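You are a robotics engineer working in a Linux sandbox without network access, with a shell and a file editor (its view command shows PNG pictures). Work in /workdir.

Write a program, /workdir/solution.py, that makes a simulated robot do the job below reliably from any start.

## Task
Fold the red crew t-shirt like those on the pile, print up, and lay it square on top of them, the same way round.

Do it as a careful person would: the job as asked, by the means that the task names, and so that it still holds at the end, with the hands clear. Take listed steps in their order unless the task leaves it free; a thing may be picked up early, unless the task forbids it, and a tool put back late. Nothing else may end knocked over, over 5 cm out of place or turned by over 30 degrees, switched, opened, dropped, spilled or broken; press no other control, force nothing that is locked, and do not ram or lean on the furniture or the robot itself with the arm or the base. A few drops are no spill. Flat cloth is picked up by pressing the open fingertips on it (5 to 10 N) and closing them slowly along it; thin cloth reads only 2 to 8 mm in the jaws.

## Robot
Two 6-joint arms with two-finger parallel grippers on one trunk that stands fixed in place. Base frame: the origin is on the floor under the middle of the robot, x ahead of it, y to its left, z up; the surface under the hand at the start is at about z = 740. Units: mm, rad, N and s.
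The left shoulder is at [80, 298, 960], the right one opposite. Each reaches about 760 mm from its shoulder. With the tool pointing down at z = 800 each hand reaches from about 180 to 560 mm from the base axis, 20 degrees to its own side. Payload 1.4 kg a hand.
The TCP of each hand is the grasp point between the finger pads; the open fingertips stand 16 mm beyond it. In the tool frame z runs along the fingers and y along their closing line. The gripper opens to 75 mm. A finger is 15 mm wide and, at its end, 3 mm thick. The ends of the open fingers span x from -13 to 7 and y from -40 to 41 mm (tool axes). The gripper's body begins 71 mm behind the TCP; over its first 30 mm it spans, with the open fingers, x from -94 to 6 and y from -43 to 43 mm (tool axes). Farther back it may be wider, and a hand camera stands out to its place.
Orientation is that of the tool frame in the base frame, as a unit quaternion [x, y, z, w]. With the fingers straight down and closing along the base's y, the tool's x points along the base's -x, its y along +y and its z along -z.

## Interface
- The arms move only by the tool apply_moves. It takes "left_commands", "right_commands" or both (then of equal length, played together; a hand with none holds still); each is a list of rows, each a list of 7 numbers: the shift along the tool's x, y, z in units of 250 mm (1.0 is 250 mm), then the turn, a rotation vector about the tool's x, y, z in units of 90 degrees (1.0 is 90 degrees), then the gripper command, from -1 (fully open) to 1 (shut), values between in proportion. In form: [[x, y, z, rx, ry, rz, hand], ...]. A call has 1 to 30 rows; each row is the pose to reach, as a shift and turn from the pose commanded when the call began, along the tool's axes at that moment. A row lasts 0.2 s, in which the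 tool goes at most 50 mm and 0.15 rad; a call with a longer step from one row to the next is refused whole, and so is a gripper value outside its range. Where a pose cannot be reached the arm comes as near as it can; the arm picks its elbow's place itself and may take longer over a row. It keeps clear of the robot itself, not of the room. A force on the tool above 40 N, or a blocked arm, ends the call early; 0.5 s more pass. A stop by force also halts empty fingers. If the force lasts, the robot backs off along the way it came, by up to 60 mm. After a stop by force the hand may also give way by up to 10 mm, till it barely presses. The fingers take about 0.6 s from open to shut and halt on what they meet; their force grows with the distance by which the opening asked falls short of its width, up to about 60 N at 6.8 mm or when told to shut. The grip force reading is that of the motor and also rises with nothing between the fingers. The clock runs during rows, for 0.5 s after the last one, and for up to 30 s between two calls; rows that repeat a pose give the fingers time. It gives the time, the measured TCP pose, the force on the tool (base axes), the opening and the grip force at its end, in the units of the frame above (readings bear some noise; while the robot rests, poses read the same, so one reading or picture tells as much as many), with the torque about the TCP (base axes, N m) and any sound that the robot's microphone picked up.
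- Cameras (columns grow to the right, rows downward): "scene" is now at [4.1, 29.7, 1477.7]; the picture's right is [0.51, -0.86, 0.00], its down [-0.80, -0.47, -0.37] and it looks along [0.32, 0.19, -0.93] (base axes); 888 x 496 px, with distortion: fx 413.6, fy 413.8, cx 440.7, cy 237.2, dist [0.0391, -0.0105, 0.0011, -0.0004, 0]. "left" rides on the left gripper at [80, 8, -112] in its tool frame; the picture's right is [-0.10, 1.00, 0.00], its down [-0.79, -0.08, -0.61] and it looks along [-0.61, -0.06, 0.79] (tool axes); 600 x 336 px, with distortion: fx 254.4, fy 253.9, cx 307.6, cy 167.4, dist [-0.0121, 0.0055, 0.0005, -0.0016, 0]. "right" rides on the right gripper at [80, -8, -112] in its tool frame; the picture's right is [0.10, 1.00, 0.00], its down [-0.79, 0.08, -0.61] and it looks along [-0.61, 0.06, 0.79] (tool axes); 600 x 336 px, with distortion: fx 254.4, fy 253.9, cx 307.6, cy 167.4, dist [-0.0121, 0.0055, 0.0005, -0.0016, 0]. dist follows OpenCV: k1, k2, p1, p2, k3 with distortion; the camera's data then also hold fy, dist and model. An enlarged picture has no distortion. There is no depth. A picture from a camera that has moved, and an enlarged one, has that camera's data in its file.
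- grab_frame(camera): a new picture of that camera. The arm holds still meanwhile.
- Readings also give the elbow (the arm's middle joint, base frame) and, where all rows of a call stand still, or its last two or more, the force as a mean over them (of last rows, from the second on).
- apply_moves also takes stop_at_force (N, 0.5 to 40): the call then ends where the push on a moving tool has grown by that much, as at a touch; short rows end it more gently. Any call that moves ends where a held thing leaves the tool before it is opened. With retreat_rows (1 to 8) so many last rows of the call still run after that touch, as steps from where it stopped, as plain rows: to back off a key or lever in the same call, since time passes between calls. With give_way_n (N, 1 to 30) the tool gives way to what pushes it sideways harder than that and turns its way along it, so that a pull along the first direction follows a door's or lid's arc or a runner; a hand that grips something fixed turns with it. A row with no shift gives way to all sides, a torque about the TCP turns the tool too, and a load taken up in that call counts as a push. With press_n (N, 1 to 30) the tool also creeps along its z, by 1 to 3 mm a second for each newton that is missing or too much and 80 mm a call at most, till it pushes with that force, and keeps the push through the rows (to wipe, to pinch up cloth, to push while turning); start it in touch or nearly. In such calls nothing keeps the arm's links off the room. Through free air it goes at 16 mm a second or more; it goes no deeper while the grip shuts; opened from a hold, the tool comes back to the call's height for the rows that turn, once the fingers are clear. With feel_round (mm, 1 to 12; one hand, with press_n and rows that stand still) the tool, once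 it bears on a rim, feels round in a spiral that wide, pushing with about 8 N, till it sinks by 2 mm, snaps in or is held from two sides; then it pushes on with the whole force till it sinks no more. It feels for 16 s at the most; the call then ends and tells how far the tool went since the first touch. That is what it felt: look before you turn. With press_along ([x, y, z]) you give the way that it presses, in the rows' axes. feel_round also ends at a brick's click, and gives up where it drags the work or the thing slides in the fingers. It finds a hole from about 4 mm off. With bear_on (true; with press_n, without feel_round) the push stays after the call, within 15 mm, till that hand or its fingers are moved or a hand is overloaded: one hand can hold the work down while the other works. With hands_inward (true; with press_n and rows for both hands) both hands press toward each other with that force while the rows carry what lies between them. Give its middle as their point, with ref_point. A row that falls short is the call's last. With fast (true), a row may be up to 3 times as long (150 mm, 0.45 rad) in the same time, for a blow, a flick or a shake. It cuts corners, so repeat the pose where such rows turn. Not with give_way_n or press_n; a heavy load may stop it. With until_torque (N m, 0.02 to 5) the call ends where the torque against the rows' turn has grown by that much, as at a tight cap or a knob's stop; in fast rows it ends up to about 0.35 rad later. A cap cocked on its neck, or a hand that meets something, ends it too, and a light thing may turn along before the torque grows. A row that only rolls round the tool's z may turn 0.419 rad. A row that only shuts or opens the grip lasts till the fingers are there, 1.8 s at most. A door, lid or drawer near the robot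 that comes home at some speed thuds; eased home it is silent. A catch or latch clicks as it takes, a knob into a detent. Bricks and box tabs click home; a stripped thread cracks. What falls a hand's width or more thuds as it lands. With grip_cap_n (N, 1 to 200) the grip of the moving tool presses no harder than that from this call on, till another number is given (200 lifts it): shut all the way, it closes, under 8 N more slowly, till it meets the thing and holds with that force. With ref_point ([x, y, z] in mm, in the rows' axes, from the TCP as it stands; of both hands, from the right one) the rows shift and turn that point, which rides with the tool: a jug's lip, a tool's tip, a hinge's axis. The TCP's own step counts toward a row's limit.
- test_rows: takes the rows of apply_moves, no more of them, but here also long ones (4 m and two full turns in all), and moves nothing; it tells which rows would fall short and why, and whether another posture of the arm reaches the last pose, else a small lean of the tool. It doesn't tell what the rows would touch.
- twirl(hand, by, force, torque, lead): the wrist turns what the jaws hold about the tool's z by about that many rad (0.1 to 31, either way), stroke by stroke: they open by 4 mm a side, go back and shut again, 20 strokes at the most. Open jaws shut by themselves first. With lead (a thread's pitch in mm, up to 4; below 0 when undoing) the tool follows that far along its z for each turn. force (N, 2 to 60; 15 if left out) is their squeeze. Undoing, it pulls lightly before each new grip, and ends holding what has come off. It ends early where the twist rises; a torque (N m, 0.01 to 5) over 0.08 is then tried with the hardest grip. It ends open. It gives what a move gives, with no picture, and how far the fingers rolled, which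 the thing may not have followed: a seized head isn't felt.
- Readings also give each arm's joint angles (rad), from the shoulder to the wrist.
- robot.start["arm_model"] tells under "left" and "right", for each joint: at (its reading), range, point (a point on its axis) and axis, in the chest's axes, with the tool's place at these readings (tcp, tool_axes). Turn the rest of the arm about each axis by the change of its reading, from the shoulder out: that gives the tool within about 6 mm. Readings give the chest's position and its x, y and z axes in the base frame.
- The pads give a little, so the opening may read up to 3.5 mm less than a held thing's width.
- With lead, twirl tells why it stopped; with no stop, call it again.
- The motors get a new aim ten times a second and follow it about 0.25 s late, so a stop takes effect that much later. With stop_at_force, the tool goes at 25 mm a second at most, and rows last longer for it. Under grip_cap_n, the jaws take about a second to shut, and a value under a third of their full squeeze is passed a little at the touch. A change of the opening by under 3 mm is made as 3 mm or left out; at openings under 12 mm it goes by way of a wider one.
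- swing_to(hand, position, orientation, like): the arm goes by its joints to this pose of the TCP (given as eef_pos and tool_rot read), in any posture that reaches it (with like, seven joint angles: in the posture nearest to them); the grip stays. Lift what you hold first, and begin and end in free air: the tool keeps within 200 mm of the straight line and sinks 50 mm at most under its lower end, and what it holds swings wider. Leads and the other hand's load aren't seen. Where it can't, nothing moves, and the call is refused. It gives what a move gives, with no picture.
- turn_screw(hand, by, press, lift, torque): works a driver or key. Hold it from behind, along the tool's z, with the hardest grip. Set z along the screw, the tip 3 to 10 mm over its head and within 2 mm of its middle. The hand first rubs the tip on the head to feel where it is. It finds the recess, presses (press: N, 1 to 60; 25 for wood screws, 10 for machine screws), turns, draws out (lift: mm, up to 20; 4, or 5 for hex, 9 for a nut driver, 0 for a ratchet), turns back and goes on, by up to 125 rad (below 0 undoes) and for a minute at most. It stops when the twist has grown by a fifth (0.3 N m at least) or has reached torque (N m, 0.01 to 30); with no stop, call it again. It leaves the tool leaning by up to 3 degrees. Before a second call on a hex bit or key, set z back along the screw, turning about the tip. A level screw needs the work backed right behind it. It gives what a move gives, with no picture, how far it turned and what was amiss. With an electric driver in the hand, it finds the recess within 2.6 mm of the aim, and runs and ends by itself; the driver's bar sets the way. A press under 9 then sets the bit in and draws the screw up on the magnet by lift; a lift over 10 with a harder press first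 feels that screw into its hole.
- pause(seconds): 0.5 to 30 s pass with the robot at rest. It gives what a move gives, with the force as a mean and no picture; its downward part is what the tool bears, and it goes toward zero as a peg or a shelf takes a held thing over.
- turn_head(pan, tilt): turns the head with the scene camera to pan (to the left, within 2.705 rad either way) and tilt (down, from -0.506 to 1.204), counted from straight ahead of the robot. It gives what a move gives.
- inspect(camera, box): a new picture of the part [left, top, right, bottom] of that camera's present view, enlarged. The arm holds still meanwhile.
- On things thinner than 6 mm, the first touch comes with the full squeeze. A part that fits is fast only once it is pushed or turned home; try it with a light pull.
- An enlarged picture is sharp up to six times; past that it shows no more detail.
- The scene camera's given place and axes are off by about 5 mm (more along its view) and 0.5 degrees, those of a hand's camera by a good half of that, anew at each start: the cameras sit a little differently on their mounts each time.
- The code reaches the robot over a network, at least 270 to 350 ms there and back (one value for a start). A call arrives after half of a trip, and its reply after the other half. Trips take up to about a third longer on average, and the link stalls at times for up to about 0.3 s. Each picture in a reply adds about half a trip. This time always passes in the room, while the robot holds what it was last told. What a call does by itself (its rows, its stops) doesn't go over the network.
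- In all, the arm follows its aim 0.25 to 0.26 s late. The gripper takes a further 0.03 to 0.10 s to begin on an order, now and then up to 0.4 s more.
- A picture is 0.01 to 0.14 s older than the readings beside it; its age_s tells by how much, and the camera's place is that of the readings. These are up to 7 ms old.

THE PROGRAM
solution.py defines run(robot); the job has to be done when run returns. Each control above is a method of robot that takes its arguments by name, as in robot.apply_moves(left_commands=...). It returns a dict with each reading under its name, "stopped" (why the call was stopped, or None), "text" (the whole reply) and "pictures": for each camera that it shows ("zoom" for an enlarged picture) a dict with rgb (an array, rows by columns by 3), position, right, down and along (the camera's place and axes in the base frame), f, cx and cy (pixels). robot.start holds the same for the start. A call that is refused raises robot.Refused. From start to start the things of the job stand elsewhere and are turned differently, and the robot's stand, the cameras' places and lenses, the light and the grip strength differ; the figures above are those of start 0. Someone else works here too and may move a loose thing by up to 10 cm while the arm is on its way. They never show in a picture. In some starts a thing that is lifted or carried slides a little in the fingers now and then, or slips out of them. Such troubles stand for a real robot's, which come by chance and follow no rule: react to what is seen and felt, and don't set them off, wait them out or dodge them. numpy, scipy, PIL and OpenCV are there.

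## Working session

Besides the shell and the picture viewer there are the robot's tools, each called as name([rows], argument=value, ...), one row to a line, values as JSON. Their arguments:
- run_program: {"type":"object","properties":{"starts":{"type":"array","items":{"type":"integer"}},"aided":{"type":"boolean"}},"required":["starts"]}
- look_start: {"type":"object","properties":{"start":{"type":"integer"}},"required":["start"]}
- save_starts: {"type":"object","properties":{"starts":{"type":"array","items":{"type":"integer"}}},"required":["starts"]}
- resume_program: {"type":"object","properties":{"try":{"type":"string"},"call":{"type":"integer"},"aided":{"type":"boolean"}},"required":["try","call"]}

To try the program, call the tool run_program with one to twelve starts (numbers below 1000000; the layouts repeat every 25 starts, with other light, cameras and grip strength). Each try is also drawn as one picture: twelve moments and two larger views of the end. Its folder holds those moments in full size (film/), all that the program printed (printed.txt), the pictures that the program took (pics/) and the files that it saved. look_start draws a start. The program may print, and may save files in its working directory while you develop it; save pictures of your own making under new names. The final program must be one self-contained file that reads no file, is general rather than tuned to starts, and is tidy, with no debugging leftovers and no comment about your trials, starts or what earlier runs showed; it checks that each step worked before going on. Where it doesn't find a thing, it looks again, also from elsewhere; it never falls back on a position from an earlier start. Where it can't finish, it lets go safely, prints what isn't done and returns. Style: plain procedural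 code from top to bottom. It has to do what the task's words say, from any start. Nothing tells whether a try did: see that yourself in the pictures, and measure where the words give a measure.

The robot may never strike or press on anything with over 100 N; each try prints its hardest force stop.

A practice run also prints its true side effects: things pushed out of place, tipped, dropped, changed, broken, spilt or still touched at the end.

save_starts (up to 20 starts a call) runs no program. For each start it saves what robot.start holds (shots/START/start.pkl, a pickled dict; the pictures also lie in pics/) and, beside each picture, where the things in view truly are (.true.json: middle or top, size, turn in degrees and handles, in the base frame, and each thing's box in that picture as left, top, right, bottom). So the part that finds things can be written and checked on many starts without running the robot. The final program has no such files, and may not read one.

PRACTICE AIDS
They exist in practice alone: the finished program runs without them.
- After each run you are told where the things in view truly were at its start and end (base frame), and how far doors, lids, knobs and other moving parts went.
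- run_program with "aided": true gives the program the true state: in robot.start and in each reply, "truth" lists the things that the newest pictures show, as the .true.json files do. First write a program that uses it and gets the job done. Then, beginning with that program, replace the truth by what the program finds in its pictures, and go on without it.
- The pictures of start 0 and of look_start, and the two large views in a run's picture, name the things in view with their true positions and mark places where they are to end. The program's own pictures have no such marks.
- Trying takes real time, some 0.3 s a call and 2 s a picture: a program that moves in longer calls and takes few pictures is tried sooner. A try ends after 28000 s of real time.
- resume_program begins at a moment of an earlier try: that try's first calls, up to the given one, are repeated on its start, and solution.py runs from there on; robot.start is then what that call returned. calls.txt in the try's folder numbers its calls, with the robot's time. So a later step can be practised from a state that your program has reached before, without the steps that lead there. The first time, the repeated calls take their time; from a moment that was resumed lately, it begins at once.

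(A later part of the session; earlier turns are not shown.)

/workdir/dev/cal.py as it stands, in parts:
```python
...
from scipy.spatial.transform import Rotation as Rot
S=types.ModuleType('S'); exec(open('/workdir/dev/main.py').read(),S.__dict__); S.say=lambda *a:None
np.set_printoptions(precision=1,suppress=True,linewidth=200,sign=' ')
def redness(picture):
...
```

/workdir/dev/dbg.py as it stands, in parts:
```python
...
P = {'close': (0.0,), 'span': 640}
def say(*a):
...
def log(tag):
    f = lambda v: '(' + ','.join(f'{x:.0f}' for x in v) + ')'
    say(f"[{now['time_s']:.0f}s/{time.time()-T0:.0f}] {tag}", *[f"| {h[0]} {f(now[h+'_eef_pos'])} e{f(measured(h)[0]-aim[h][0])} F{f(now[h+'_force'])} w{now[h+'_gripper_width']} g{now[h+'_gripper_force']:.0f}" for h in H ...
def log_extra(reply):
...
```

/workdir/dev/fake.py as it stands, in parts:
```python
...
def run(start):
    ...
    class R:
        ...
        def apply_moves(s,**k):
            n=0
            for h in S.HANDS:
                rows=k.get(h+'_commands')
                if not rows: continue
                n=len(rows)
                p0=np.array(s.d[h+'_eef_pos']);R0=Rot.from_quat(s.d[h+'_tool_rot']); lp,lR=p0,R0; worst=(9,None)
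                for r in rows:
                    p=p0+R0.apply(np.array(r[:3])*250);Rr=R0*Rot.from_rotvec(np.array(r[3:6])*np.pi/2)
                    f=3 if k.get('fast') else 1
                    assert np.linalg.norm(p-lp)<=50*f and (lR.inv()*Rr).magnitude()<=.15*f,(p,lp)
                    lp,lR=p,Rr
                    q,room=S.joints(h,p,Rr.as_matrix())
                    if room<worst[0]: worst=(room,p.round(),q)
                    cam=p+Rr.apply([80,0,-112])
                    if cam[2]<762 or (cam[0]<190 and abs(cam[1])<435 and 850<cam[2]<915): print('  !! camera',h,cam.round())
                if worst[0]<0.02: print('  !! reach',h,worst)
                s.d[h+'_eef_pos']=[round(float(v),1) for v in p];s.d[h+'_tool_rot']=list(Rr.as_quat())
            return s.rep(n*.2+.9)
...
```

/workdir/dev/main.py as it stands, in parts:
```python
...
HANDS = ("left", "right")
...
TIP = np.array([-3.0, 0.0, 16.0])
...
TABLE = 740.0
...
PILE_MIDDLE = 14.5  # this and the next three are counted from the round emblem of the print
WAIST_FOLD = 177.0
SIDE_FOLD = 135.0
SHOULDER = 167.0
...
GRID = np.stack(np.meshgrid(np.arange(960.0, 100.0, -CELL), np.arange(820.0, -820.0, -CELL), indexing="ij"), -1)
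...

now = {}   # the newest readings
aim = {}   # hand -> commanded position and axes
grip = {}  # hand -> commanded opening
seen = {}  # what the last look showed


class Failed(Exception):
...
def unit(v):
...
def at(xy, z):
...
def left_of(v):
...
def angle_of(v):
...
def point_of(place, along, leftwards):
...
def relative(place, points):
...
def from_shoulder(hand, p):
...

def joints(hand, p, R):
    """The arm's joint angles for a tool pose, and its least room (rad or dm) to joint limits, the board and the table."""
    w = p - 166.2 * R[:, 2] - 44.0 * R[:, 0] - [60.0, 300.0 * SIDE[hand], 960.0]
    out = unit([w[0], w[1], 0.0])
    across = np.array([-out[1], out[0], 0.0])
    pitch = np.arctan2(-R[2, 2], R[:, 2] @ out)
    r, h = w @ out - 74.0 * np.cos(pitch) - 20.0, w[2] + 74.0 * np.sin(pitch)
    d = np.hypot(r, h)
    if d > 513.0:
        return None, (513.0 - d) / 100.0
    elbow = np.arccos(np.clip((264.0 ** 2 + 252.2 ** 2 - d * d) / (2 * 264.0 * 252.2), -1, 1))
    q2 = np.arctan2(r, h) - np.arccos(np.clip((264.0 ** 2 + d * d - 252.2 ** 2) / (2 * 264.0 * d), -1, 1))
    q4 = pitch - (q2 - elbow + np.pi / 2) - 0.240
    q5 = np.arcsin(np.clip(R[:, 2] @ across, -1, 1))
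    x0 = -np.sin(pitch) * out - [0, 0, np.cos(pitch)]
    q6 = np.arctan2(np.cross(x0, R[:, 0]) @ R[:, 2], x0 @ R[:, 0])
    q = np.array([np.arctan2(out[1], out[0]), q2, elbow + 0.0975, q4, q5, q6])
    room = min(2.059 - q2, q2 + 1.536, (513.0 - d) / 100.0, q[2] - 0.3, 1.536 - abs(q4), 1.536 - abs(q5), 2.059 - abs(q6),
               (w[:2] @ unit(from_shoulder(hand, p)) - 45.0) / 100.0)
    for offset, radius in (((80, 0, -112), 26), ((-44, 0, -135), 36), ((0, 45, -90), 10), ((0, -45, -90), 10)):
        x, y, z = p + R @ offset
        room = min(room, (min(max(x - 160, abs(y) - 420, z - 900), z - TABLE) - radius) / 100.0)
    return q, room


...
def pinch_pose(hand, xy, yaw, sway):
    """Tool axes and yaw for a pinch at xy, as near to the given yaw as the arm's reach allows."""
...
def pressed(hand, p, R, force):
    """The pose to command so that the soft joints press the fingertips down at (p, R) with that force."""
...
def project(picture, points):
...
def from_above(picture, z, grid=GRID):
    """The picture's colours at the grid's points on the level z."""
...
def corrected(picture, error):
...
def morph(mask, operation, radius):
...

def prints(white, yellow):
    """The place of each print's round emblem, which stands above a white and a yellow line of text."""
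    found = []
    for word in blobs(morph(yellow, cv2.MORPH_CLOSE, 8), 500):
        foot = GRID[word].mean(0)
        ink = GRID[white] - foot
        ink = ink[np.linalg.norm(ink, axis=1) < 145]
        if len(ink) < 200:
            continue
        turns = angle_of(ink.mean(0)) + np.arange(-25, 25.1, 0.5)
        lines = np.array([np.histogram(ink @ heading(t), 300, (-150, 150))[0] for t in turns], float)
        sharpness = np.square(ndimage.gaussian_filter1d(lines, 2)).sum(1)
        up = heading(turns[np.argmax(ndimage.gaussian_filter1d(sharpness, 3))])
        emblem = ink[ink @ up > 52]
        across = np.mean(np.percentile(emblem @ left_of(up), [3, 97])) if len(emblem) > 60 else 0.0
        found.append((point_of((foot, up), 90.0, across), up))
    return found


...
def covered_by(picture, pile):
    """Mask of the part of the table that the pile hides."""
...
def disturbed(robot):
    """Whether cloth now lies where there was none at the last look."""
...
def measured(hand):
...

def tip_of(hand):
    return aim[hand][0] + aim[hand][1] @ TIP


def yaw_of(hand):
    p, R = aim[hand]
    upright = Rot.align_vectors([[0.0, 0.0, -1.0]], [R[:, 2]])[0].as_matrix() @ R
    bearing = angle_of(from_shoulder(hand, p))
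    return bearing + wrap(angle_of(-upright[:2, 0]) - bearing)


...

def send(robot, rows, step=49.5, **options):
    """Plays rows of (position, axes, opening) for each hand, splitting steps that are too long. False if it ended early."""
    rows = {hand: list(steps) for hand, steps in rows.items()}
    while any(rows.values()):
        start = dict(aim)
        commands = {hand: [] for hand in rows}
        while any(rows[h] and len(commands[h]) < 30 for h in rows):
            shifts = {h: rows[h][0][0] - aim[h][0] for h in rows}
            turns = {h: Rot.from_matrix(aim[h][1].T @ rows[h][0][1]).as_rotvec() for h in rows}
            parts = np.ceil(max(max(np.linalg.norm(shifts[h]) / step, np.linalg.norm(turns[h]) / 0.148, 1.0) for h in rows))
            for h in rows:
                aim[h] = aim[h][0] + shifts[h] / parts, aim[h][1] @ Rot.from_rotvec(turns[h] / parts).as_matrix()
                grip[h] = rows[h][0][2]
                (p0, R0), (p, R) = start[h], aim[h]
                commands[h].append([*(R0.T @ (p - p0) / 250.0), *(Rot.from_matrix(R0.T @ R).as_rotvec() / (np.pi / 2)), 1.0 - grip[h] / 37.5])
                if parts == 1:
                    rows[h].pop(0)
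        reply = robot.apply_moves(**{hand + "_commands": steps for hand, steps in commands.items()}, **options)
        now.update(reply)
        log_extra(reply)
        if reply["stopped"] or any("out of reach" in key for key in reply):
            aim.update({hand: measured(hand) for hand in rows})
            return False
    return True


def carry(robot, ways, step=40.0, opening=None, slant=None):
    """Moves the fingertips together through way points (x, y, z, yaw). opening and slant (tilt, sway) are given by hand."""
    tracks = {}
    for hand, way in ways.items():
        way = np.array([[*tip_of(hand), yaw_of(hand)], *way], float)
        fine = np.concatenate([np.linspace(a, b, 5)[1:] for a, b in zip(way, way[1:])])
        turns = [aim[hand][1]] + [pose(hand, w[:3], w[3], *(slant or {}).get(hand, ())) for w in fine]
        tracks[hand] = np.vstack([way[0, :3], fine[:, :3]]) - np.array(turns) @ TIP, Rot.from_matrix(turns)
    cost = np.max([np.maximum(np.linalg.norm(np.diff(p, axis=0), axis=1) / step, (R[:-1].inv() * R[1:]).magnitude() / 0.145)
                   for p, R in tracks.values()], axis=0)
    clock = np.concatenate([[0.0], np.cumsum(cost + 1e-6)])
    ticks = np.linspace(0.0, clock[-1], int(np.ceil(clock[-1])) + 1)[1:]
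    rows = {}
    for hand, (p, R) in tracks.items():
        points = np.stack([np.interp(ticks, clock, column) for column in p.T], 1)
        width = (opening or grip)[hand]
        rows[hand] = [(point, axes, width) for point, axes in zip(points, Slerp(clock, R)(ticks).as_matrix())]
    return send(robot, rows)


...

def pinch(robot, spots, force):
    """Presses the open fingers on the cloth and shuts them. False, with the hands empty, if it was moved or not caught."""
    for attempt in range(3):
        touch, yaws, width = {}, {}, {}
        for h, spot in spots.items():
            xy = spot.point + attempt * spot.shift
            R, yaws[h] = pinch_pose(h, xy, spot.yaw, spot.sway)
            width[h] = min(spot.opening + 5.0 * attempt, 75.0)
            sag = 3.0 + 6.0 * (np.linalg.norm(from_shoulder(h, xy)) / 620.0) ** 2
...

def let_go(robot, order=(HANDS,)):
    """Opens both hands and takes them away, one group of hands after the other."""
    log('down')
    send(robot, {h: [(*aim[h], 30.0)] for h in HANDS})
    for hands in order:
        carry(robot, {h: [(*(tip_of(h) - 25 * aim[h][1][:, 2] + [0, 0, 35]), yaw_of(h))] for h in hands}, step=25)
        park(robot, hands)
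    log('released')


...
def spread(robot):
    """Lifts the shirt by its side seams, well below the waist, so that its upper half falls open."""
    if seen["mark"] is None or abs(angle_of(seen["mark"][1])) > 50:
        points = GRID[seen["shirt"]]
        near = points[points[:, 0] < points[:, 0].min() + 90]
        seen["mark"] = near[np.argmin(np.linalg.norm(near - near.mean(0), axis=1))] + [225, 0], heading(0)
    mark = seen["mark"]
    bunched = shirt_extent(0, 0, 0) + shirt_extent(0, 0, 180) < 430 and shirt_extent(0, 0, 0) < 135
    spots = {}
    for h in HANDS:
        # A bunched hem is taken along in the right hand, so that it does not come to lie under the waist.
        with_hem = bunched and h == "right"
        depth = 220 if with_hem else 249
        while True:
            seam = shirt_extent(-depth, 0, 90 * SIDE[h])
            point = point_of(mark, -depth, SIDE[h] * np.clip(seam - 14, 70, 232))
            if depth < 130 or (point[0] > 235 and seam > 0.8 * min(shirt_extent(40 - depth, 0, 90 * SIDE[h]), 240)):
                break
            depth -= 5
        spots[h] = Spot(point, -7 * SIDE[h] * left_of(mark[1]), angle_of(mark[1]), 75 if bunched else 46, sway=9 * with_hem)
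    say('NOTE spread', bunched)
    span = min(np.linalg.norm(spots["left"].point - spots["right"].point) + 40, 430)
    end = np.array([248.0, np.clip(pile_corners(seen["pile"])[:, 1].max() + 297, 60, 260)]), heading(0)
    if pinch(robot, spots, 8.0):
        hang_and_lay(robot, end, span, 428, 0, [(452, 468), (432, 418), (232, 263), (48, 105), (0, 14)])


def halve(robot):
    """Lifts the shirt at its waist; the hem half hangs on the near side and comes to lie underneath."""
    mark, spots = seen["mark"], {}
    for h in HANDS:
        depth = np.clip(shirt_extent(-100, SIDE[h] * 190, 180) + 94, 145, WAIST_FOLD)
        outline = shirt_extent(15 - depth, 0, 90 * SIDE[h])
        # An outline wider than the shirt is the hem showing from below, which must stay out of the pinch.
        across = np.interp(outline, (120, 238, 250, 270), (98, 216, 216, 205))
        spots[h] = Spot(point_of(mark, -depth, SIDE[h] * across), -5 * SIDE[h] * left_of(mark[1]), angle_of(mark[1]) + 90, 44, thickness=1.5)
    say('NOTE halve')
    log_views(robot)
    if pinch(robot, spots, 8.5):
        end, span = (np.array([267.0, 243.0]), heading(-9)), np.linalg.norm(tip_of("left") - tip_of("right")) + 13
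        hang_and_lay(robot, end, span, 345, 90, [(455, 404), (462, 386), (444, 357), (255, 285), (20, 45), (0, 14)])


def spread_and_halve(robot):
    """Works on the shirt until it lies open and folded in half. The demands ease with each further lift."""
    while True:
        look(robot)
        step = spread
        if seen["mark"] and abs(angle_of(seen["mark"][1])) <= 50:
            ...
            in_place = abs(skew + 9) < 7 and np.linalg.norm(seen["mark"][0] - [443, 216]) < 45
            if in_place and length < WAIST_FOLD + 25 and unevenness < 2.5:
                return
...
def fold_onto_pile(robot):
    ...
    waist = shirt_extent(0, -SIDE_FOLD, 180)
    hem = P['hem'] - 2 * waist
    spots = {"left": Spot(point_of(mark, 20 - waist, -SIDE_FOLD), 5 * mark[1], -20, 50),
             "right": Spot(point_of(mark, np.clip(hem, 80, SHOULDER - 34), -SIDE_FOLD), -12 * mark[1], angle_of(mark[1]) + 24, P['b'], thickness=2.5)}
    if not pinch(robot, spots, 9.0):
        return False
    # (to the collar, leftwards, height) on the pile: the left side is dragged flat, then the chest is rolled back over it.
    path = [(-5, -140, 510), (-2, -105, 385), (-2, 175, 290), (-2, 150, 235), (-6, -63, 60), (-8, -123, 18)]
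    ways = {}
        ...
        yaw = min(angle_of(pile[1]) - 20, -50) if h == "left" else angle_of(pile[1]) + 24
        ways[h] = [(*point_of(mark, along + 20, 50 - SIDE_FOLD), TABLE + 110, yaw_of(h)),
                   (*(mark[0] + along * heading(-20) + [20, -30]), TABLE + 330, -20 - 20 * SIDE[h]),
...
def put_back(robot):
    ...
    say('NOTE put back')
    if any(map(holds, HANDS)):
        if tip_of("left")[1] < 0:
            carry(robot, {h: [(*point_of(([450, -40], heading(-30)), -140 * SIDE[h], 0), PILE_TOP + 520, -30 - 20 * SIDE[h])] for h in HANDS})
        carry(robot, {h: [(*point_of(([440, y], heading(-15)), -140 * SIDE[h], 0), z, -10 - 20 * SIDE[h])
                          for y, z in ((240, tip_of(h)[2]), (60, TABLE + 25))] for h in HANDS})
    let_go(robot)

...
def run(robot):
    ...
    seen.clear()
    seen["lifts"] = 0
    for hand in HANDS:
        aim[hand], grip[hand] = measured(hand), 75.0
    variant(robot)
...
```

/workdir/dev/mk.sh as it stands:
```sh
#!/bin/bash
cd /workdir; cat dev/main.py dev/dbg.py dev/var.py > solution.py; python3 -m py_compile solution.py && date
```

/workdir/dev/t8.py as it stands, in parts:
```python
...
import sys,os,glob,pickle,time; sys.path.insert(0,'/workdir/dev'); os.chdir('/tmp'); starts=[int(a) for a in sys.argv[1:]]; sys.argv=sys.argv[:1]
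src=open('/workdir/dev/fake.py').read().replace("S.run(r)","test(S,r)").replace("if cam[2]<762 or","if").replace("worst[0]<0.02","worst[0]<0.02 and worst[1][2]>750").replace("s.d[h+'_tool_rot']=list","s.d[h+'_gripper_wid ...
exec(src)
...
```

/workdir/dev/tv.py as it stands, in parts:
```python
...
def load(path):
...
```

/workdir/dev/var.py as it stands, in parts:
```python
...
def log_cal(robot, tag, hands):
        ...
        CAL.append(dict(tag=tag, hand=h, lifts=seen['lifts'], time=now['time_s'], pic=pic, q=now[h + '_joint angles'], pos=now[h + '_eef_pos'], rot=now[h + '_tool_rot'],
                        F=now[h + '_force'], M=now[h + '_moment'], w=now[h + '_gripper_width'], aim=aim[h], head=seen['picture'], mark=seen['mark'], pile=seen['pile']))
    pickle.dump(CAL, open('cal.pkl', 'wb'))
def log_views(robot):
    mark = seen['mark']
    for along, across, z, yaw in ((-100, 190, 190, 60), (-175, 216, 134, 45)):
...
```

```bash
cd /workdir; cp dev/main.py dev/main17.py; cat > /tmp/ed.py <<'E'
import re
s=open('/workdir/dev/main.py').read()
def rep(a,b,n=1):
    global s
    assert s.count(a)>=1,a
    assert n==0 or s.count(a)==n,(a,s.count(a))
    s=s.replace(a,b)
rep('WAIST_FOLD = 177.0','WAIST_FOLD = 175.0')
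rep('''now = {}   # the newest readings
aim = {}   # hand -> commanded position and axes
grip = {}  # hand -> commanded opening
seen = {}  # what the last look showed
''','''now = {}    # the newest readings
sent = {}   # hand -> commanded position and axes, as the motors read them
grip = {}   # hand -> commanded opening
flaws = {}  # hand -> errors of its readings: a shift, then pitch, sway and roll in rad
seen = {}   # what the last look showed
''')
rep('''def joints(hand, p, R):
    """The arm's joint angles for a tool pose, and its least room (rad or dm) to joint limits, the board and the table."""
''','''def reading_error(hand, p, R, flaw):
    """Shift and turn from a hand's pose as read to the true one. An error in pitch is spread over the arm, so it also shifts the hand."""
    reach = from_shoulder(hand, p)
    out, across = at(unit(reach), 0.0), at(left_of(unit(reach)), 0.0)
    pitch, sway, roll = flaw[3:]
    shift = flaw[:3] + pitch * ([212.0, 0.0, -np.linalg.norm(reach) / 7] - 310.0 * out) - 100.0 * sway * across
    return shift, Rot.from_rotvec(pitch * across + sway * np.cross(across, R[:, 2]) + roll * R[:, 2]).as_matrix()


def as_read(hand, p, R):
    shift, turn = reading_error(hand, p, R, flaws[hand])
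    return p - shift, turn.T @ R


def as_true(hand, p, R, flaw):
    true = p, R
    for _ in range(3):
        shift, turn = reading_error(hand, *true, flaw)
        true = p + shift, turn @ R
    return true


def joints(hand, p, R):
    """The arm's joint angles for a tool pose, and its least room (rad or dm) to joint limits, the board and the table."""
    room = 1.0
    for offset, radius in (((80, 0, -112), 26), ((-44, 0, -135), 36), ((0, 45, -90), 10), ((0, -45, -90), 10)):
        x, y, z = p + R @ offset
        room = min(room, (min(max(x - 160, abs(y) - 420, z - 900), z - TABLE) - radius) / 100.0)
    p, R = as_read(hand, p, R)
''')
rep('''    room = min(2.059 - q2, q2 + 1.536, (513.0 - d) / 100.0, q[2] - 0.3, 1.536 - abs(q4), 1.536 - abs(q5), 2.059 - abs(q6),
               (w[:2] @ unit(from_shoulder(hand, p)) - 45.0) / 100.0)
    for offset, radius in (((80, 0, -112), 26), ((-44, 0, -135), 36), ((0, 45, -90), 10), ((0, -45, -90), 10)):
        x, y, z = p + R @ offset
        room = min(room, (min(max(x - 160, abs(y) - 420, z - 900), z - TABLE) - radius) / 100.0)
    return q, room
''','''    return q, min(room, 2.059 - q2, q2 + 1.536, (513.0 - d) / 100.0, q[2] - 0.3, 1.536 - abs(q4), 1.536 - abs(q5), 2.059 - abs(q6),
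                  (w[:2] @ unit(from_shoulder(hand, p)) - 45.0) / 100.0)
''')
rep('''def tip_of(hand):
    return aim[hand][0] + aim[hand][1] @ TIP
''','''def aim(hand):
    return as_true(hand, *sent[hand], flaws[hand])


def tip_of(hand):
    p, R = aim(hand)
    return p + R @ TIP
''')
rep('p, R = aim[hand]','p, R = aim(hand)')
a=s.index('def send('); b=s.index('def carry(')
t=s[a:b].replace('aim','sent').replace('{hand: list(steps) for hand, steps in rows.items()}','{hand: [(*as_read(hand, p, R), opening) for p, R, opening in steps] for hand, steps in rows.items()}')
s=s[:a]+t+s[b:]
rep('turns = [aim[hand][1]]','turns = [aim(hand)[1]]')
rep('aim.update(','sent.update(')
rep('aim[hand], grip[hand] = measured(hand), 75.0','sent[hand], grip[hand], flaws[hand] = measured(hand), 75.0, np.zeros(6)')
a=s.index('def pinch(robot'); b=s.index('def let_go(')
s=s[:a]+'''def calibrate(robot, hand):
    """Finds the errors of the hand's readings by matching its camera's picture of the flat shirt with the head's."""
    (p, R), half = measured(hand), now[hand + "_gripper_width"] / 2
    finger = np.array([(-15, -3, 20), (9, -3, 20), (9, 6, 20), (12, 32, -60), (12, -3, -60), (-60, 40, -80), (-60, -3, -80)]) + [0, half, 0]
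    picture = redness(robot.grab_frame(camera=hand)["pictures"][hand], [p + finger * [1, side, 1] @ R.T for side in (-1, 1)])
    usable = (np.linalg.norm(GRID - picture["position"][:2], axis=-1) < 520) & (relative(seen["mark"], GRID)[0] > -205)
    usable &= ~morph(covered_by(seen["picture"], seen["pile"]), cv2.MORPH_DILATE, 30) & ~covered_by(picture, seen["pile"])
    window = ndimage.find_objects(usable.astype(int))[0]
    grid, usable = GRID[window][::2, ::2], usable[window][::2, ::2]
    head = from_above(redness(seen["picture"]), TABLE + 4, grid)
    usual = np.array([5.0, 5.0, 5.0, 0.04, 0.03, 0.04])

    def misfit(change, blur):
        q, Q = as_true(hand, p, R, flaws[hand] + change * usual)
        lever, turn = picture["position"] - p, Rot.from_matrix(Q @ R.T)
        view = from_above(corrected(picture, np.r_[q - p + turn.apply(lever) - lever, turn.as_rotvec()]), TABLE + 4, grid)
        difference = cv2.GaussianBlur((view[..., 0] - head[..., 0]) * view[..., 1] * head[..., 1] * usable, (0, 0), blur)
        return np.r_[blur * difference[::blur, ::blur].ravel(), 0.5 * change]

    change = np.zeros(6)
    for blur in (6, 3, 1):
        change = optimize.least_squares(misfit, change, lambda v, b: optimize.approx_fprime(v, misfit, 0.03, b), args=(blur,), max_nfev=15).x
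    flaw = flaws[hand] + change * usual
    say('NOTE flaw', hand, flaw[:3].round(), np.degrees(flaw[3:]).round(1), round(np.sum(misfit(change, 1) ** 2) / 2))
    if np.linalg.norm(flaw[:3]) < 25 and np.linalg.norm(flaw[3:]) < 0.22:
        flaws[hand] = flaw * [1, 1, 0, 1, 1, 1]


def hover(robot, spots, attempt):
    """Brings the open fingers just above the spots. Returns the pose and opening with which each hand would touch the table."""
    touch, approach = {}, {}
    for h, spot in spots.items():
        xy = spot.point + attempt * spot.shift
        R, yaw = pinch_pose(h, xy, spot.yaw, spot.sway)
        sag = 3.0 + 6.0 * (np.linalg.norm(from_shoulder(h, xy)) / 620.0) ** 2
        p = at(xy, TABLE + sag) - R @ TIP
        touch[h], approach[h] = (p, R, min(spot.opening + 5.0 * attempt, 75.0)), [(max(p[0], 280), p[1], TABLE + 134, yaw)]
        say('pinch', h, xy.round(), round(spot.yaw), round(yaw), round(np.degrees(np.arccos(-R[2, 2] * .999999))))
    if any(tip_of(h)[2] > TABLE + 134 for h in spots):
        carry(robot, approach, step=49, opening={h: touch[h][2] for h in spots})
    send(robot, {h: [(*aim(h), opening)] * (attempt > 0) + [(p + [0, 0, 55], R, opening)] for h, (p, R, opening) in touch.items()})
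    log('hover')
    return touch


def pinch(robot, spots, force, flat=True, attempts=3):
    """Presses the open fingers on the cloth and shuts them. False, with the hands empty, if it was moved or not caught."""
    touch = hover(robot, spots, 0)
    if disturbed(robot):
        return False
    if flat:
        log_cal(robot, 'hover', spots)
        for hand in HANDS:
            calibrate(robot, hand)
    for attempt in range(attempts):
        if flat or attempt:
            touch = hover(robot, spots, attempt)
        send(robot, {h: [(p + [0, 0, dz], R, opening) for dz in (32, 17, 8, 2)] + [(*pressed(h, p, R, push), opening) for push in (2.0, 4.0, 6.0)]
                     for h, (p, R, opening) in touch.items()})
        log('touched')
        more = {h: np.clip(force + attempt - now[h + "_force"][2], 0.0, 6.0) for h in spots}
        if not send(robot, {h: [(*pressed(h, p, R, 6.0 + more[h] * share), g) for share, g in ((0.5, opening), (1.0, opening), (1.0, 0.0))]
                            for h, (p, R, opening) in touch.items()}, grip_cap_n=45):
            send(robot, {h: [(*aim(h), 0.0)] for h in spots})
        log('closed')
        send(robot, {h: [(p + [0, 0, 14], R, 0.0)] for h, (p, R, _) in touch.items()}, step=20)
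        log('raised')
        spots = {h: spot for h, spot in spots.items() if now[h + "_gripper_width"] < spot.thickness}
        if not spots:
            return True
    let_go(robot, order=(["right"], ["left"]))
    return False


'''+s[b:]
rep('aim[h]','aim(h)',0)
rep('''def prints(white, yellow):''','''def redness(picture, hidden=()):
    """The picture with two channels: how red each pixel is, and whether it counts, which the dark robot and the hidden bodies do not."""
    r, g, _ = np.moveaxis(cv2.GaussianBlur(picture["rgb"].astype(np.float32), (0, 0), 0.8) + 4.0, -1, 0)
    red = g < 0.66 * r
    if not red.any():
        return dict(picture, rgb=np.dstack([red, red]))
    dark = cv2.morphologyEx((~red & (r < 0.8 * np.median(r[red]))).astype(np.uint8), cv2.MORPH_OPEN, np.ones((3, 3)))
    for corners in hidden:
        cv2.fillConvexPoly(dark, cv2.convexHull(project(picture, corners).astype(np.int32)), 1)
    level = np.clip(3 * (0.95 - g / r) / (0.95 - np.median((g / r)[red])) - 1, 0, 1)
    return dict(picture, rgb=np.dstack([level, 1 - cv2.dilate(dark, np.ones((9, 9)))]))


def prints(white, yellow):''')
rep('if pinch(robot, spots, 8.0):','if pinch(robot, spots, 8.0, flat=False):')
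rep("    log_views(robot)\n","")
open('/workdir/dev/main.py','w').write(s)
E
python3 /tmp/ed.py; sed -i "s/measured(h)\[0\]-aim\[h\]\[0\]/measured(h)[0]-sent[h][0]/" dev/dbg.py; sed -i "s/aim=aim\[h\]/aim=sent[h]/" dev/var.py
cat > dev/t9.py <<'E'
import sys,types,pickle,glob,numpy as np,cv2,time
S=types.ModuleType('S'); exec(open('/workdir/dev/main.py').read(),S.__dict__)
np.set_printoptions(linewidth=200,formatter={'float':lambda v:'%5.1f'%v})
def one(d):
    C=pickle.load(open(d+'/cal.pkl','rb')); out=[]
    for h in S.HANDS:
        S.flaws[h]=np.zeros(6); o=[d.split('start')[1].rjust(2),h[0]]; S.say=lambda *a:o.extend(map(str,a[2:])); last=-99
        for c in C:
            if c['lifts']<2 or c['tag']!='hover' or c['hand']!=h or c['time']<last+30: continue
            last=c['time']
            S.now.update({h+'_eef_pos':c['pos'],h+'_tool_rot':c['rot'],h+'_gripper_width':c['w']}); S.seen.update(picture=c['head'],mark=c['mark'],pile=c['pile'])
            t=time.time(); S.calibrate(types.SimpleNamespace(grab_frame=lambda camera:{'pictures':{h:c['pic']}}),h); o.append('%.1fs |'%(time.time()-t))
        out.append(' '.join(o))
    return out
from multiprocessing import Pool
cv2.setNumThreads(1)
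r=Pool(2).map(one,sorted(glob.glob(f'/workdir/runs/{sys.argv[1]}_start*'),key=lambda d:int(d.split('start')[1])))
for k in (0,1):
    for o in r: print(o[k])
E
python3 dev/t9.py 017
```

```text
 0 l [ -1.0  -2.0   2.0] [ -1.8   1.3   1.2] 4 2.3s | [  2.0   8.0  -1.0] [ -1.3   0.5  -0.3] 3 2.9s |
 1 l [ -1.0  -1.0  -1.0] [  1.1   0.6  -1.3] 0 2.0s | [  3.0   5.0   4.0] [  1.6  -0.1  -3.3] 2 3.4s |
 2 l [  1.0   2.0   1.0] [ -1.9  -0.5  -2.3] 1 1.9s | [  3.0  17.0 -13.0] [ -4.5  -2.1  -1.7] 6 2.5s |
 5 l [  1.0   1.0  -2.0] [ -0.7   0.5  -4.0] 1 2.0s | [  3.0   3.0   2.0] [  1.3   0.4  -5.2] 1 4.0s |
 7 l [  1.0  -1.0   0.0] [ -0.1   0.6   1.7] 1 1.5s | [  2.0   4.0  10.0] [  0.7   0.2   0.7] 5 3.0s | [  8.0   2.0  -3.0] [  0.7   2.1  -0.4] 1 2.4s |
 9 l [ -1.0  -2.0  -0.0] [  0.0   0.9   2.4] 1 2.2s | [ 10.0   4.0  -5.0] [ -0.5  -1.6   2.7] 4 1.9s |
11 l [  0.0   0.0   1.0] [ -0.3   0.1   0.8] 2 1.7s | [  9.0   9.0  -6.0] [ -1.1  -0.4   0.7] 6 2.5s |
12 l [  5.0   1.0  -2.0] [  2.0   0.1  -1.3] 1 2.5s | [ 15.0   7.0  -6.0] [  1.6   0.1  -2.4] 2 3.1s |
14 l [ -1.0  -0.0   1.0] [ -0.7   0.9   2.1] 1 2.9s | [  4.0   8.0  -2.0] [ -2.7   0.7   1.3] 8 3.3s |
16 l [  2.0   3.0   1.0] [ -2.8   0.9  -2.1] 3 2.2s | [ -6.0   8.0  -1.0] [ -3.8  -0.3  -1.7] 4 3.3s |
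17 l [  0.0   1.0   3.0] [ -2.9  -0.2   0.1] 2 1.3s | [ -3.0   7.0  -3.0] [ -3.4  -1.4   0.6] 3 2.3s |
18 l [ -0.0  -1.0  -1.0] [  1.7   1.1   0.9] 1 2.3s | [ 12.0   4.0  -4.0] [  3.5   0.2   0.6] 12 2.7s |
 0 r [  0.0  -4.0  -1.0] [  1.8  -0.8   5.6] 1 2.7s | [  4.0  -1.0  -8.0] [  1.7   0.2   5.6] 2 3.4s |
 1 r [  2.0  -5.0   2.0] [ -2.3   0.5  -2.7] 1 3.5s | [  0.0   2.0  -8.0] [ -2.2   1.7  -3.1] 6 1.9s |
 2 r [ -0.0  -4.0   1.0] [ -0.1   0.8   3.7] 1 2.8s | [ -8.0   6.0  -3.0] [ -0.2   3.8   3.1] 12 3.8s |
 5 r [  9.0  -4.0  -6.0] [  1.0   1.4  -0.1] 2 2.9s | [  3.0   7.0  -5.0] [  2.2   3.8  -1.5] 8 3.2s |
 7 r [  3.0  -1.0   0.0] [ -1.6   1.6   2.7] 1 3.3s | [  5.0   4.0  -6.0] [ -1.3   3.2   2.2] 11 3.7s | [  8.0   6.0  -5.0] [  0.0   3.0   2.4] 9 2.5s |
 9 r [  4.0  -1.0  -1.0] [ -0.8   0.3   0.4] 1 2.5s | [  4.0   1.0  -2.0] [ -0.7   1.7  -0.3] 3 2.7s |
11 r [  4.0   2.0   2.0] [  0.1   0.2  -2.2] 0 3.2s | [  4.0   4.0  -2.0] [  0.4   1.8  -2.6] 7 2.8s |
12 r [ -3.0  -2.0   2.0] [ -2.1   0.2   1.4] 1 2.5s | [ -4.0   1.0  -4.0] [ -2.5   0.9   0.8] 2 4.0s |
14 r [ 11.0  -1.0  -5.0] [  4.7   0.7   0.5] 3 3.2s | [  8.0  -1.0  -2.0] [  8.6  -0.8  -0.4] 11 2.9s |
16 r [ 10.0  -3.0  -3.0] [  1.9   1.5   3.6] 4 3.2s | [  8.0   2.0  -7.0] [  2.1   2.9   2.7] 12 3.3s |
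17 r [  4.0   4.0   1.0] [  0.6   1.2  -4.8] 1 2.8s | [  2.0   9.0  -6.0] [  1.3   2.6  -3.3] 8 2.5s |
18 r [ -1.0  -7.0   3.0] [ -2.8   0.1   3.1] 2 3.1s | [  0.0   1.0  -8.0] [ -2.4   1.7   2.8] 10 4.4s |
```

```bash
cd /workdir; cat > /tmp/ed.py <<'E'
s=open('/workdir/dev/main.py').read()
def rep(a,b,n=1):
    global s
    assert s.count(a)>=1,a
    assert n==0 or s.count(a)==n,(a,s.count(a))
    s=s.replace(a,b)
rep("""    hem = P['hem'] - 2 * waist
""","""    hem = 448 - 2 * waist
    # The right hand must catch the hem half as well, which shows in the thickness of its pinch.
    thickness = 4.2 if seen["lifts"] < 5 else 3.6
""")
rep("""np.clip(hem, 80, SHOULDER - 34), -SIDE_FOLD), -12 * mark[1], angle_of(mark[1]) + 24, P['b'], thickness=2.5)}
    if not pinch(robot, spots, 9.0):""","""np.clip(hem, 85, 128), -SIDE_FOLD), -12 * mark[1], angle_of(mark[1]) + 24, 54, thickness=thickness)}
    seen["halved"] = False
    if not pinch(robot, spots, 9.0, attempts=2):""")
rep("path = [(-5, -140, 510), (-2, -105, 385), (-2, 175, 290), (-2, 150, 235), (-6, -63, 60), (-8, -123, 18)]",
    "path = [(-3, -143, 510), (0, -108, 385), (0, 172, 290), (0, 147, 235), (-4, -67, 60), (-6, -128, 18)]")
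rep("point_of(mark, along + 20, 50 - SIDE_FOLD)","point_of(mark, along + 35, 15 - SIDE_FOLD)")
rep('''    if any(map(holds, HANDS)):
        if tip_of("left")[1] < 0:''','''    if any(map(holds, HANDS)) and (tip_of("left")[1] < 0 or tip_of("left")[2] > TABLE + 200):
        if tip_of("left")[1] < 0:''')
rep('''(60, TABLE + 25))] for h in HANDS})
    let_go(robot)''','''(60, TABLE + 25))] for h in HANDS})
    let_go(robot, order=(["right"], ["left"]))''')
rep('''(20, 45), (0, 14)])
''','''(20, 45), (0, 14)])
        seen["halved"] = True
''')
rep("if in_place and length < WAIST_FOLD + 25 and unevenness < 2.5:","if seen[\"halved\"] and in_place and length < WAIST_FOLD + 5 + 4 * seen[\"lifts\"] and unevenness < 2.5:")
rep('''    seen["lifts"] = 0
''','''    seen.update(lifts=0, halved=False)
''')
open('/workdir/dev/main.py','w').write(s)
E
python3 /tmp/ed.py; cat > dev/var.py <<'E'

import pickle
CAL = []
def variant(robot):
    P.clear(); P.update(gyr=1)
def log_cal(robot, tag, hands):
    for h in hands:
        CAL.append(dict(tag=tag, hand=h, lifts=seen['lifts'], time=now['time_s'], q=now[h + '_joint angles'], pos=now[h + '_eef_pos'], rot=now[h + '_tool_rot'],
                        w=now[h + '_gripper_width'], head=seen['picture'], mark=seen['mark'], pile=seen['pile']))
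    pickle.dump(CAL, open('cal.pkl', 'wb'))
E
bash dev/mk.sh; sed -i 's/    k=\[0\]$/    k=[0]; S.calibrate=lambda r,h:S.flaws.update({h:np.array([3,5,0,float(os.environ.get("PI",0)),.04,.05])})/' dev/t8.py; for p in 0.1 -0.08; do PI=$p python3 dev/t8.py 11 4 2>&1 | grep -vE "^(pile|rumple|camera|lengths|disturbed)"; done
```

```text
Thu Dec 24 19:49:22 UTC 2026
===== 11
  890.        ] [-0.06307957 -0.37828747 -0.56910473 -0.70765635  0.15522599  0.45604759] 0.6072788787889731
NOTE spread True
pinch left [333. 328.] 4 4 0
pinch right [ 392. -123.] 4 4 9
NOTE halve
pinch left [335. 314.] 86 86 0
pinch right [ 302. -114.] 86 86 0
pinch left [335. 314.] 86 86 0
pinch right [ 302. -114.] 86 86 0
NOTE slid [10.  4.] 0
TARGET 516.7 -270.3 -37.44407482738615
pinch left [276.  58.] -20 -20 0
pinch right [543.  36.] 19 19 22
  !! reach left (np.float64(-0.0011867080466646486), array([273.,  34., 820.]), array([-0.91521315,  0.43893647,  1.56689959,  0.59626393,  0.09332052,
       -0.66162097]))
pinch left [276.  58.] -20 -20 0
pinch right [543.  36.] 19 19 22
  !! reach left (np.float64(-0.0012493049973068082), array([273.,  34., 820.]), array([-0.91525841,  0.43900567,  1.56692026,  0.59621753,  0.0933247 ,
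       -0.66166611]))
  !! camera left [186.  62. 900.]
  !! camera left [186.  62. 885.]
  !! camera left [186.  62. 876.]
  !! camera left [186.  62. 870.]
  !! camera left [185.  63. 865.]
  !! camera left [183.  65. 863.]
  !! camera left [182.  66. 860.]
  !! reach left (np.float64(-0.03739193766812491), array([267.,  40., 754.]), array([-0.9160915 ,  0.58929731,  1.48609672,  0.3963581 ,  0.0904943 ,
       -0.6627278 ]))
  !! camera left [180.  68. 856.]
  !! camera left [179.  70. 852.]
  !! camera left [179.  70. 852.]
  !! camera left [180.  68. 858.]
  !! camera left [181.  67. 864.]
  !! camera left [183.  65. 870.]
  !! camera left [184.  64. 876.]
  !! camera left [186.  62. 882.]
  !! reach left (np.float64(-0.059984832319152304), array([263.,  44., 751.]), array([-0.91673899,  0.59664229,  1.48040487,  0.4020743 ,  0.08876874,
       -0.66347783]))
  !! reach left (np.float64(-0.036515279944395615), array([ 293., -309., 1293.]), None)
  !! reach left (np.float64(-0.0056418625079629695), array([ 298., -303., 1270.]), None)
NOTE check [-29. -17.] 5 [ 177. -202.  157. -160.]
NOTE slid [-14. -52.] 9
cpu 4.622196435928345
start 11 time 165.7
===== 4
  890.        ] [ 0.0983078   0.29635078  0.21543943  0.17990952 -0.13710024  1.31227006] 0.9767661108362052
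NOTE spread True
pinch left [286. 371.] 1 1 0
pinch right [326. -82.] 1 1 9
NOTE spread False
pinch left [264. 318.] 13 13 4
pinch right [352. -77.] 13 13 0
  !! camera left [190. 302. 874.]
  !! camera left [189. 302. 873.]
  !! camera left [187. 302. 870.]
  !! camera left [186. 302. 868.]
  !! camera left [186. 302. 868.]
  !! camera left [188. 302. 876.]
  !! camera left [190. 302. 883.]
  !! reach left (np.float64(0.019704608159019584), array([256., 318., 757.]), array([ 0.11724424,  0.40187555,  1.0805968 ,  0.43147637, -0.00580991,
       -0.10204098]))
NOTE halve
pinch left [275. 310.] 91 91 0
pinch right [ 285. -122.] 91 91 0
pinch left [275. 310.] 91 91 0
pinch right [ 285. -122.] 91 91 0
NOTE slid [-8.  5.] 2
TARGET 487.6 -259.7 -27.681511806684803
pinch left [269.  66.] -20 -20 2
pinch right [534.  44.] 19 19 22
  !! reach left (np.float64(8.057578646912589e-05), array([266.,  41., 820.]), array([-0.90868143,  0.429825  ,  1.55168688,  0.61914816,  0.07336146,
       -0.65505452]))
pinch left [269.  66.] -20 -20 2
pinch right [534.  44.] 19 19 22
  !! reach left (np.float64(-0.00033163581481517214), array([266.,  41., 820.]), array([-0.90867399,  0.4300347 ,  1.551815  ,  0.61906633,  0.07336088,
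       -0.6550471 ]))
  !! camera left [183.  68. 903.]
  !! camera left [183.  68. 888.]
  !! camera left [183.  68. 879.]
  !! camera left [183.  68. 873.]
  !! camera left [181.  70. 868.]
  !! camera left [180.  71. 866.]
  !! camera left [179.  72. 863.]
  !! reach left (np.float64(-0.06710487320343163), array([261.,  47., 755.]), array([-0.90930877,  0.58096627,  1.47132685,  0.41629994,  0.07181874,
       -0.65581287]))
  !! camera left [178.  74. 859.]
  !! camera left [176.  76. 855.]
  !! camera left [176.  76. 855.]
  !! camera left [177.  74. 861.]
  !! camera left [179.  73. 867.]
  !! camera left [180.  71. 873.]
  !! camera left [181.  70. 879.]
  !! camera left [182.  68. 885.]
  !! reach left (np.float64(-0.08785055938165613), array([257.,  51., 752.]), array([-0.90989448,  0.58753634,  1.46567063,  0.42126828,  0.07087643,
       -0.65644686]))
  !! camera left [188.  74. 912.]
  !! reach left (np.float64(0.015642866957891216), array([275.,  46., 809.]), array([-0.88945315,  0.43475539,  1.50740363,  0.54117447,  0.09379142,
       -0.63583906]))
  !! reach left (np.float64(-0.08027783794173046), array([ 268., -333., 1292.]), None)
  !! reach left (np.float64(-0.04630912715172599), array([ 271., -327., 1270.]), None)
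  !! camera left [ 189. -198.  900.]
NOTE check [-13. -29.] 1 [ 187. -201.  140. -184.]
Not done: the shirt lies folded on the pile, but stands out beyond it
NOTE slid [ -4. -53.] 4
cpu 5.391317844390869
start 4 time 190.10000000000002
===== 11
  890.        ] [-0.06307957 -0.37828747 -0.56910473 -0.70765635  0.15522599  0.45604759] 0.6072788787889731
NOTE spread True
pinch left [333. 328.] 4 4 0
pinch right [ 392. -123.] 4 4 9
NOTE halve
pinch left [335. 314.] 86 86 0
pinch right [ 302. -114.] 86 86 0
pinch left [335. 314.] 86 86 0
pinch right [ 302. -114.] 86 86 0
  !! reach left (np.float64(0.01821742147598293), array([487., 369., 962.]), array([ 0.22169074,  0.6988331 ,  2.51710797,  1.51778258,  0.08187533,
       -1.32540978]))
  !! reach right (np.float64(0.019111306736158573), array([410., -86., 938.]), array([ 0.58812146,  0.73720579,  2.46623312,  1.51688869,  0.08007002,
       -0.96973214]))
NOTE slid [10.  4.] 0
TARGET 516.7 -270.3 -37.44407482738615
pinch left [276.  58.] -20 -20 0
pinch right [543.  36.] 19 19 26
pinch left [276.  58.] -20 -20 0
pinch right [543.  36.] 19 19 26
  !! reach left (np.float64(-0.04741403382354581), array([ 300.,  141., 1291.]), array([-0.63114064, -0.00850204,  2.87348594,  1.58341403,  0.0887898 ,
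        0.13641739]))
  !! reach right (np.float64(-0.022669167481562908), array([ 519., -335., 1288.]), None)
  !! reach right (np.float64(-0.005784713378724291), array([ 516., -394., 1286.]), None)
  !! reach left (np.float64(0.006830248756835999), array([ 481.,  -32., 1040.]), array([-0.6927819 ,  0.82615203,  2.99356084,  1.27395496,  0.07822692,
        0.20672512]))
  !! reach right (np.float64(0.0014836968858571709), array([ 518., -450., 1261.]), array([-0.33677333,  0.41485982,  3.01111004,  1.16101701,  0.13129182,
       -0.20265216]))
  !! reach left (np.float64(0.01080961670631325), array([447., -79., 977.]), array([-0.78688014,  0.94200467,  2.98126981,  1.26671191,  0.07119375,
        0.11105469]))
  !! reach right (np.float64(0.0005351039767045318), array([ 455., -460.,  938.]), array([-0.38714024,  0.8657116 ,  2.69489308,  1.5354649 ,  0.07523438,
       -0.16104377]))
  !! reach right (np.float64(-0.010670338705494942), array([ 460., -107.,  865.]), array([ 0.44790032,  1.10854759,  2.83010823,  1.54667034,  0.07435765,
       -0.42969394]))
  !! reach right (np.float64(-0.010338132794767807), array([ 463., -107.,  865.]), array([ 0.45741886,  1.10532455,  2.82726667,  1.54633813,  0.07622424,
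       -0.56309688]))
  !! reach right (np.float64(0.015544813792119472), array([ 397., -372.,  962.]), array([-0.22011704,  0.57633814,  2.27306905,  1.52045519,  0.07475083,
       -0.16438607]))
NOTE check [-29. -17.] 5 [ 177. -202.  157. -160.]
NOTE slid [-14. -52.] 9
cpu 4.808260202407837
start 11 time 150.6
===== 4
  890.        ] [ 0.0983078   0.29635078  0.21543943  0.17990952 -0.13710024  1.31227006] 0.9767661108362052
NOTE spread True
pinch left [286. 371.] 1 1 0
pinch right [326. -82.] 1 1 9
NOTE spread False
pinch left [264. 318.] 13 13 4
pinch right [352. -77.] 13 13 0
  !! camera left [190. 302. 874.]
  !! camera left [189. 302. 873.]
  !! camera left [187. 302. 870.]
  !! camera left [186. 302. 868.]
  !! camera left [186. 302. 868.]
  !! camera left [188. 302. 876.]
  !! camera left [190. 302. 883.]
  !! reach left (np.float64(0.019704608159019584), array([256., 318., 757.]), array([ 0.11724424,  0.40187555,  1.0805968 ,  0.43147637, -0.00580991,
       -0.10204098]))
NOTE halve
pinch left [275. 310.] 91 91 0
pinch right [ 285. -122.] 91 91 0
pinch left [275. 310.] 91 91 0
pinch right [ 285. -122.] 91 91 0
NOTE slid [-8.  5.] 2
TARGET 487.6 -259.7 -27.681511806684803
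pinch left [269.  66.] -20 -20 2
pinch right [534.  44.] 19 19 26
pinch left [269.  66.] -20 -20 2
pinch right [534.  44.] 19 19 26
  !! reach left (np.float64(-0.05502507859199279), array([ 293.,  149., 1292.]), array([-0.62814541, -0.04174164,  2.85148479,  1.59102508,  0.09369316,
        0.1429783 ]))
  !! reach right (np.float64(-0.011956881579803848), array([ 525., -146., 1291.]), None)
  !! reach right (np.float64(0.0137534914933849), array([ 514., -380., 1286.]), array([-0.20394625,  0.33396103,  2.97253964,  1.14772706,  0.14143549,
       -0.20187615]))
  !! reach left (np.float64(0.01666351735263845), array([ 418.,  -24., 1078.]), array([-0.74050262,  0.69588275,  2.96418063,  1.44178398,  0.06486467,
        0.025576  ]))
  !! reach right (np.float64(-0.002334886835362795), array([ 527., -417., 1193.]), None)
  !! reach right (np.float64(0.013792084312006292), array([ 512., -278.,  935.]), array([ 0.07699768,  0.90430275,  2.76659504,  1.52220792,  0.0754547 ,
       -0.66394222]))
NOTE check [-13. -29.] 1 [ 187. -201.  140. -184.]
Not done: the shirt lies folded on the pile, but stands out beyond it
NOTE slid [ -4. -53.] 4
cpu 5.489499568939209
start 4 time 177.99999999999997
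```

```bash
cd /workdir; python3 - <<'E'
s=open('dev/fake.py').read()
s=s.replace("q,room=S.joints(h,p,Rr.as_matrix())","tp,tR=S.as_true(h,p,Rr.as_matrix(),S.flaws[h]); q,room=S.joints(h,tp,tR)").replace("cam=p+Rr.apply([80,0,-112])","cam=tp+tR@[80,0,-112]")
open('dev/fake.py','w').write(s)
E
for p in 0.12 0 -0.08; do echo PITCH $p; PI=$p python3 dev/t8.py 11 4 2 2>&1 | grep -E "reach|Not|Err|====" | cut -c1-150; done
```

```text
PITCH 0.12
===== 11
===== 4
  !! reach left (np.float64(0.019704608159019584), array([256., 318., 757.]), array([ 0.11724424,  0.40187555,  1.0805968 ,  0.43147637, -0.00580991,
Not done: the shirt lies folded on the pile, but stands out beyond it
===== 2
Not done: the shirt or the pile is not in view
PITCH 0
===== 11
===== 4
  !! reach left (np.float64(0.019704608159019584), array([256., 318., 757.]), array([ 0.11724424,  0.40187555,  1.0805968 ,  0.43147637, -0.00580991,
Not done: the shirt lies folded on the pile, but stands out beyond it
===== 2
Not done: the shirt or the pile is not in view
PITCH -0.08
===== 11
===== 4
  !! reach left (np.float64(0.019704608159019584), array([256., 318., 757.]), array([ 0.11724424,  0.40187555,  1.0805968 ,  0.43147637, -0.00580991,
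Not done: the shirt lies folded on the pile, but stands out beyond it
===== 2
Not done: the shirt or the pile is not in view
```

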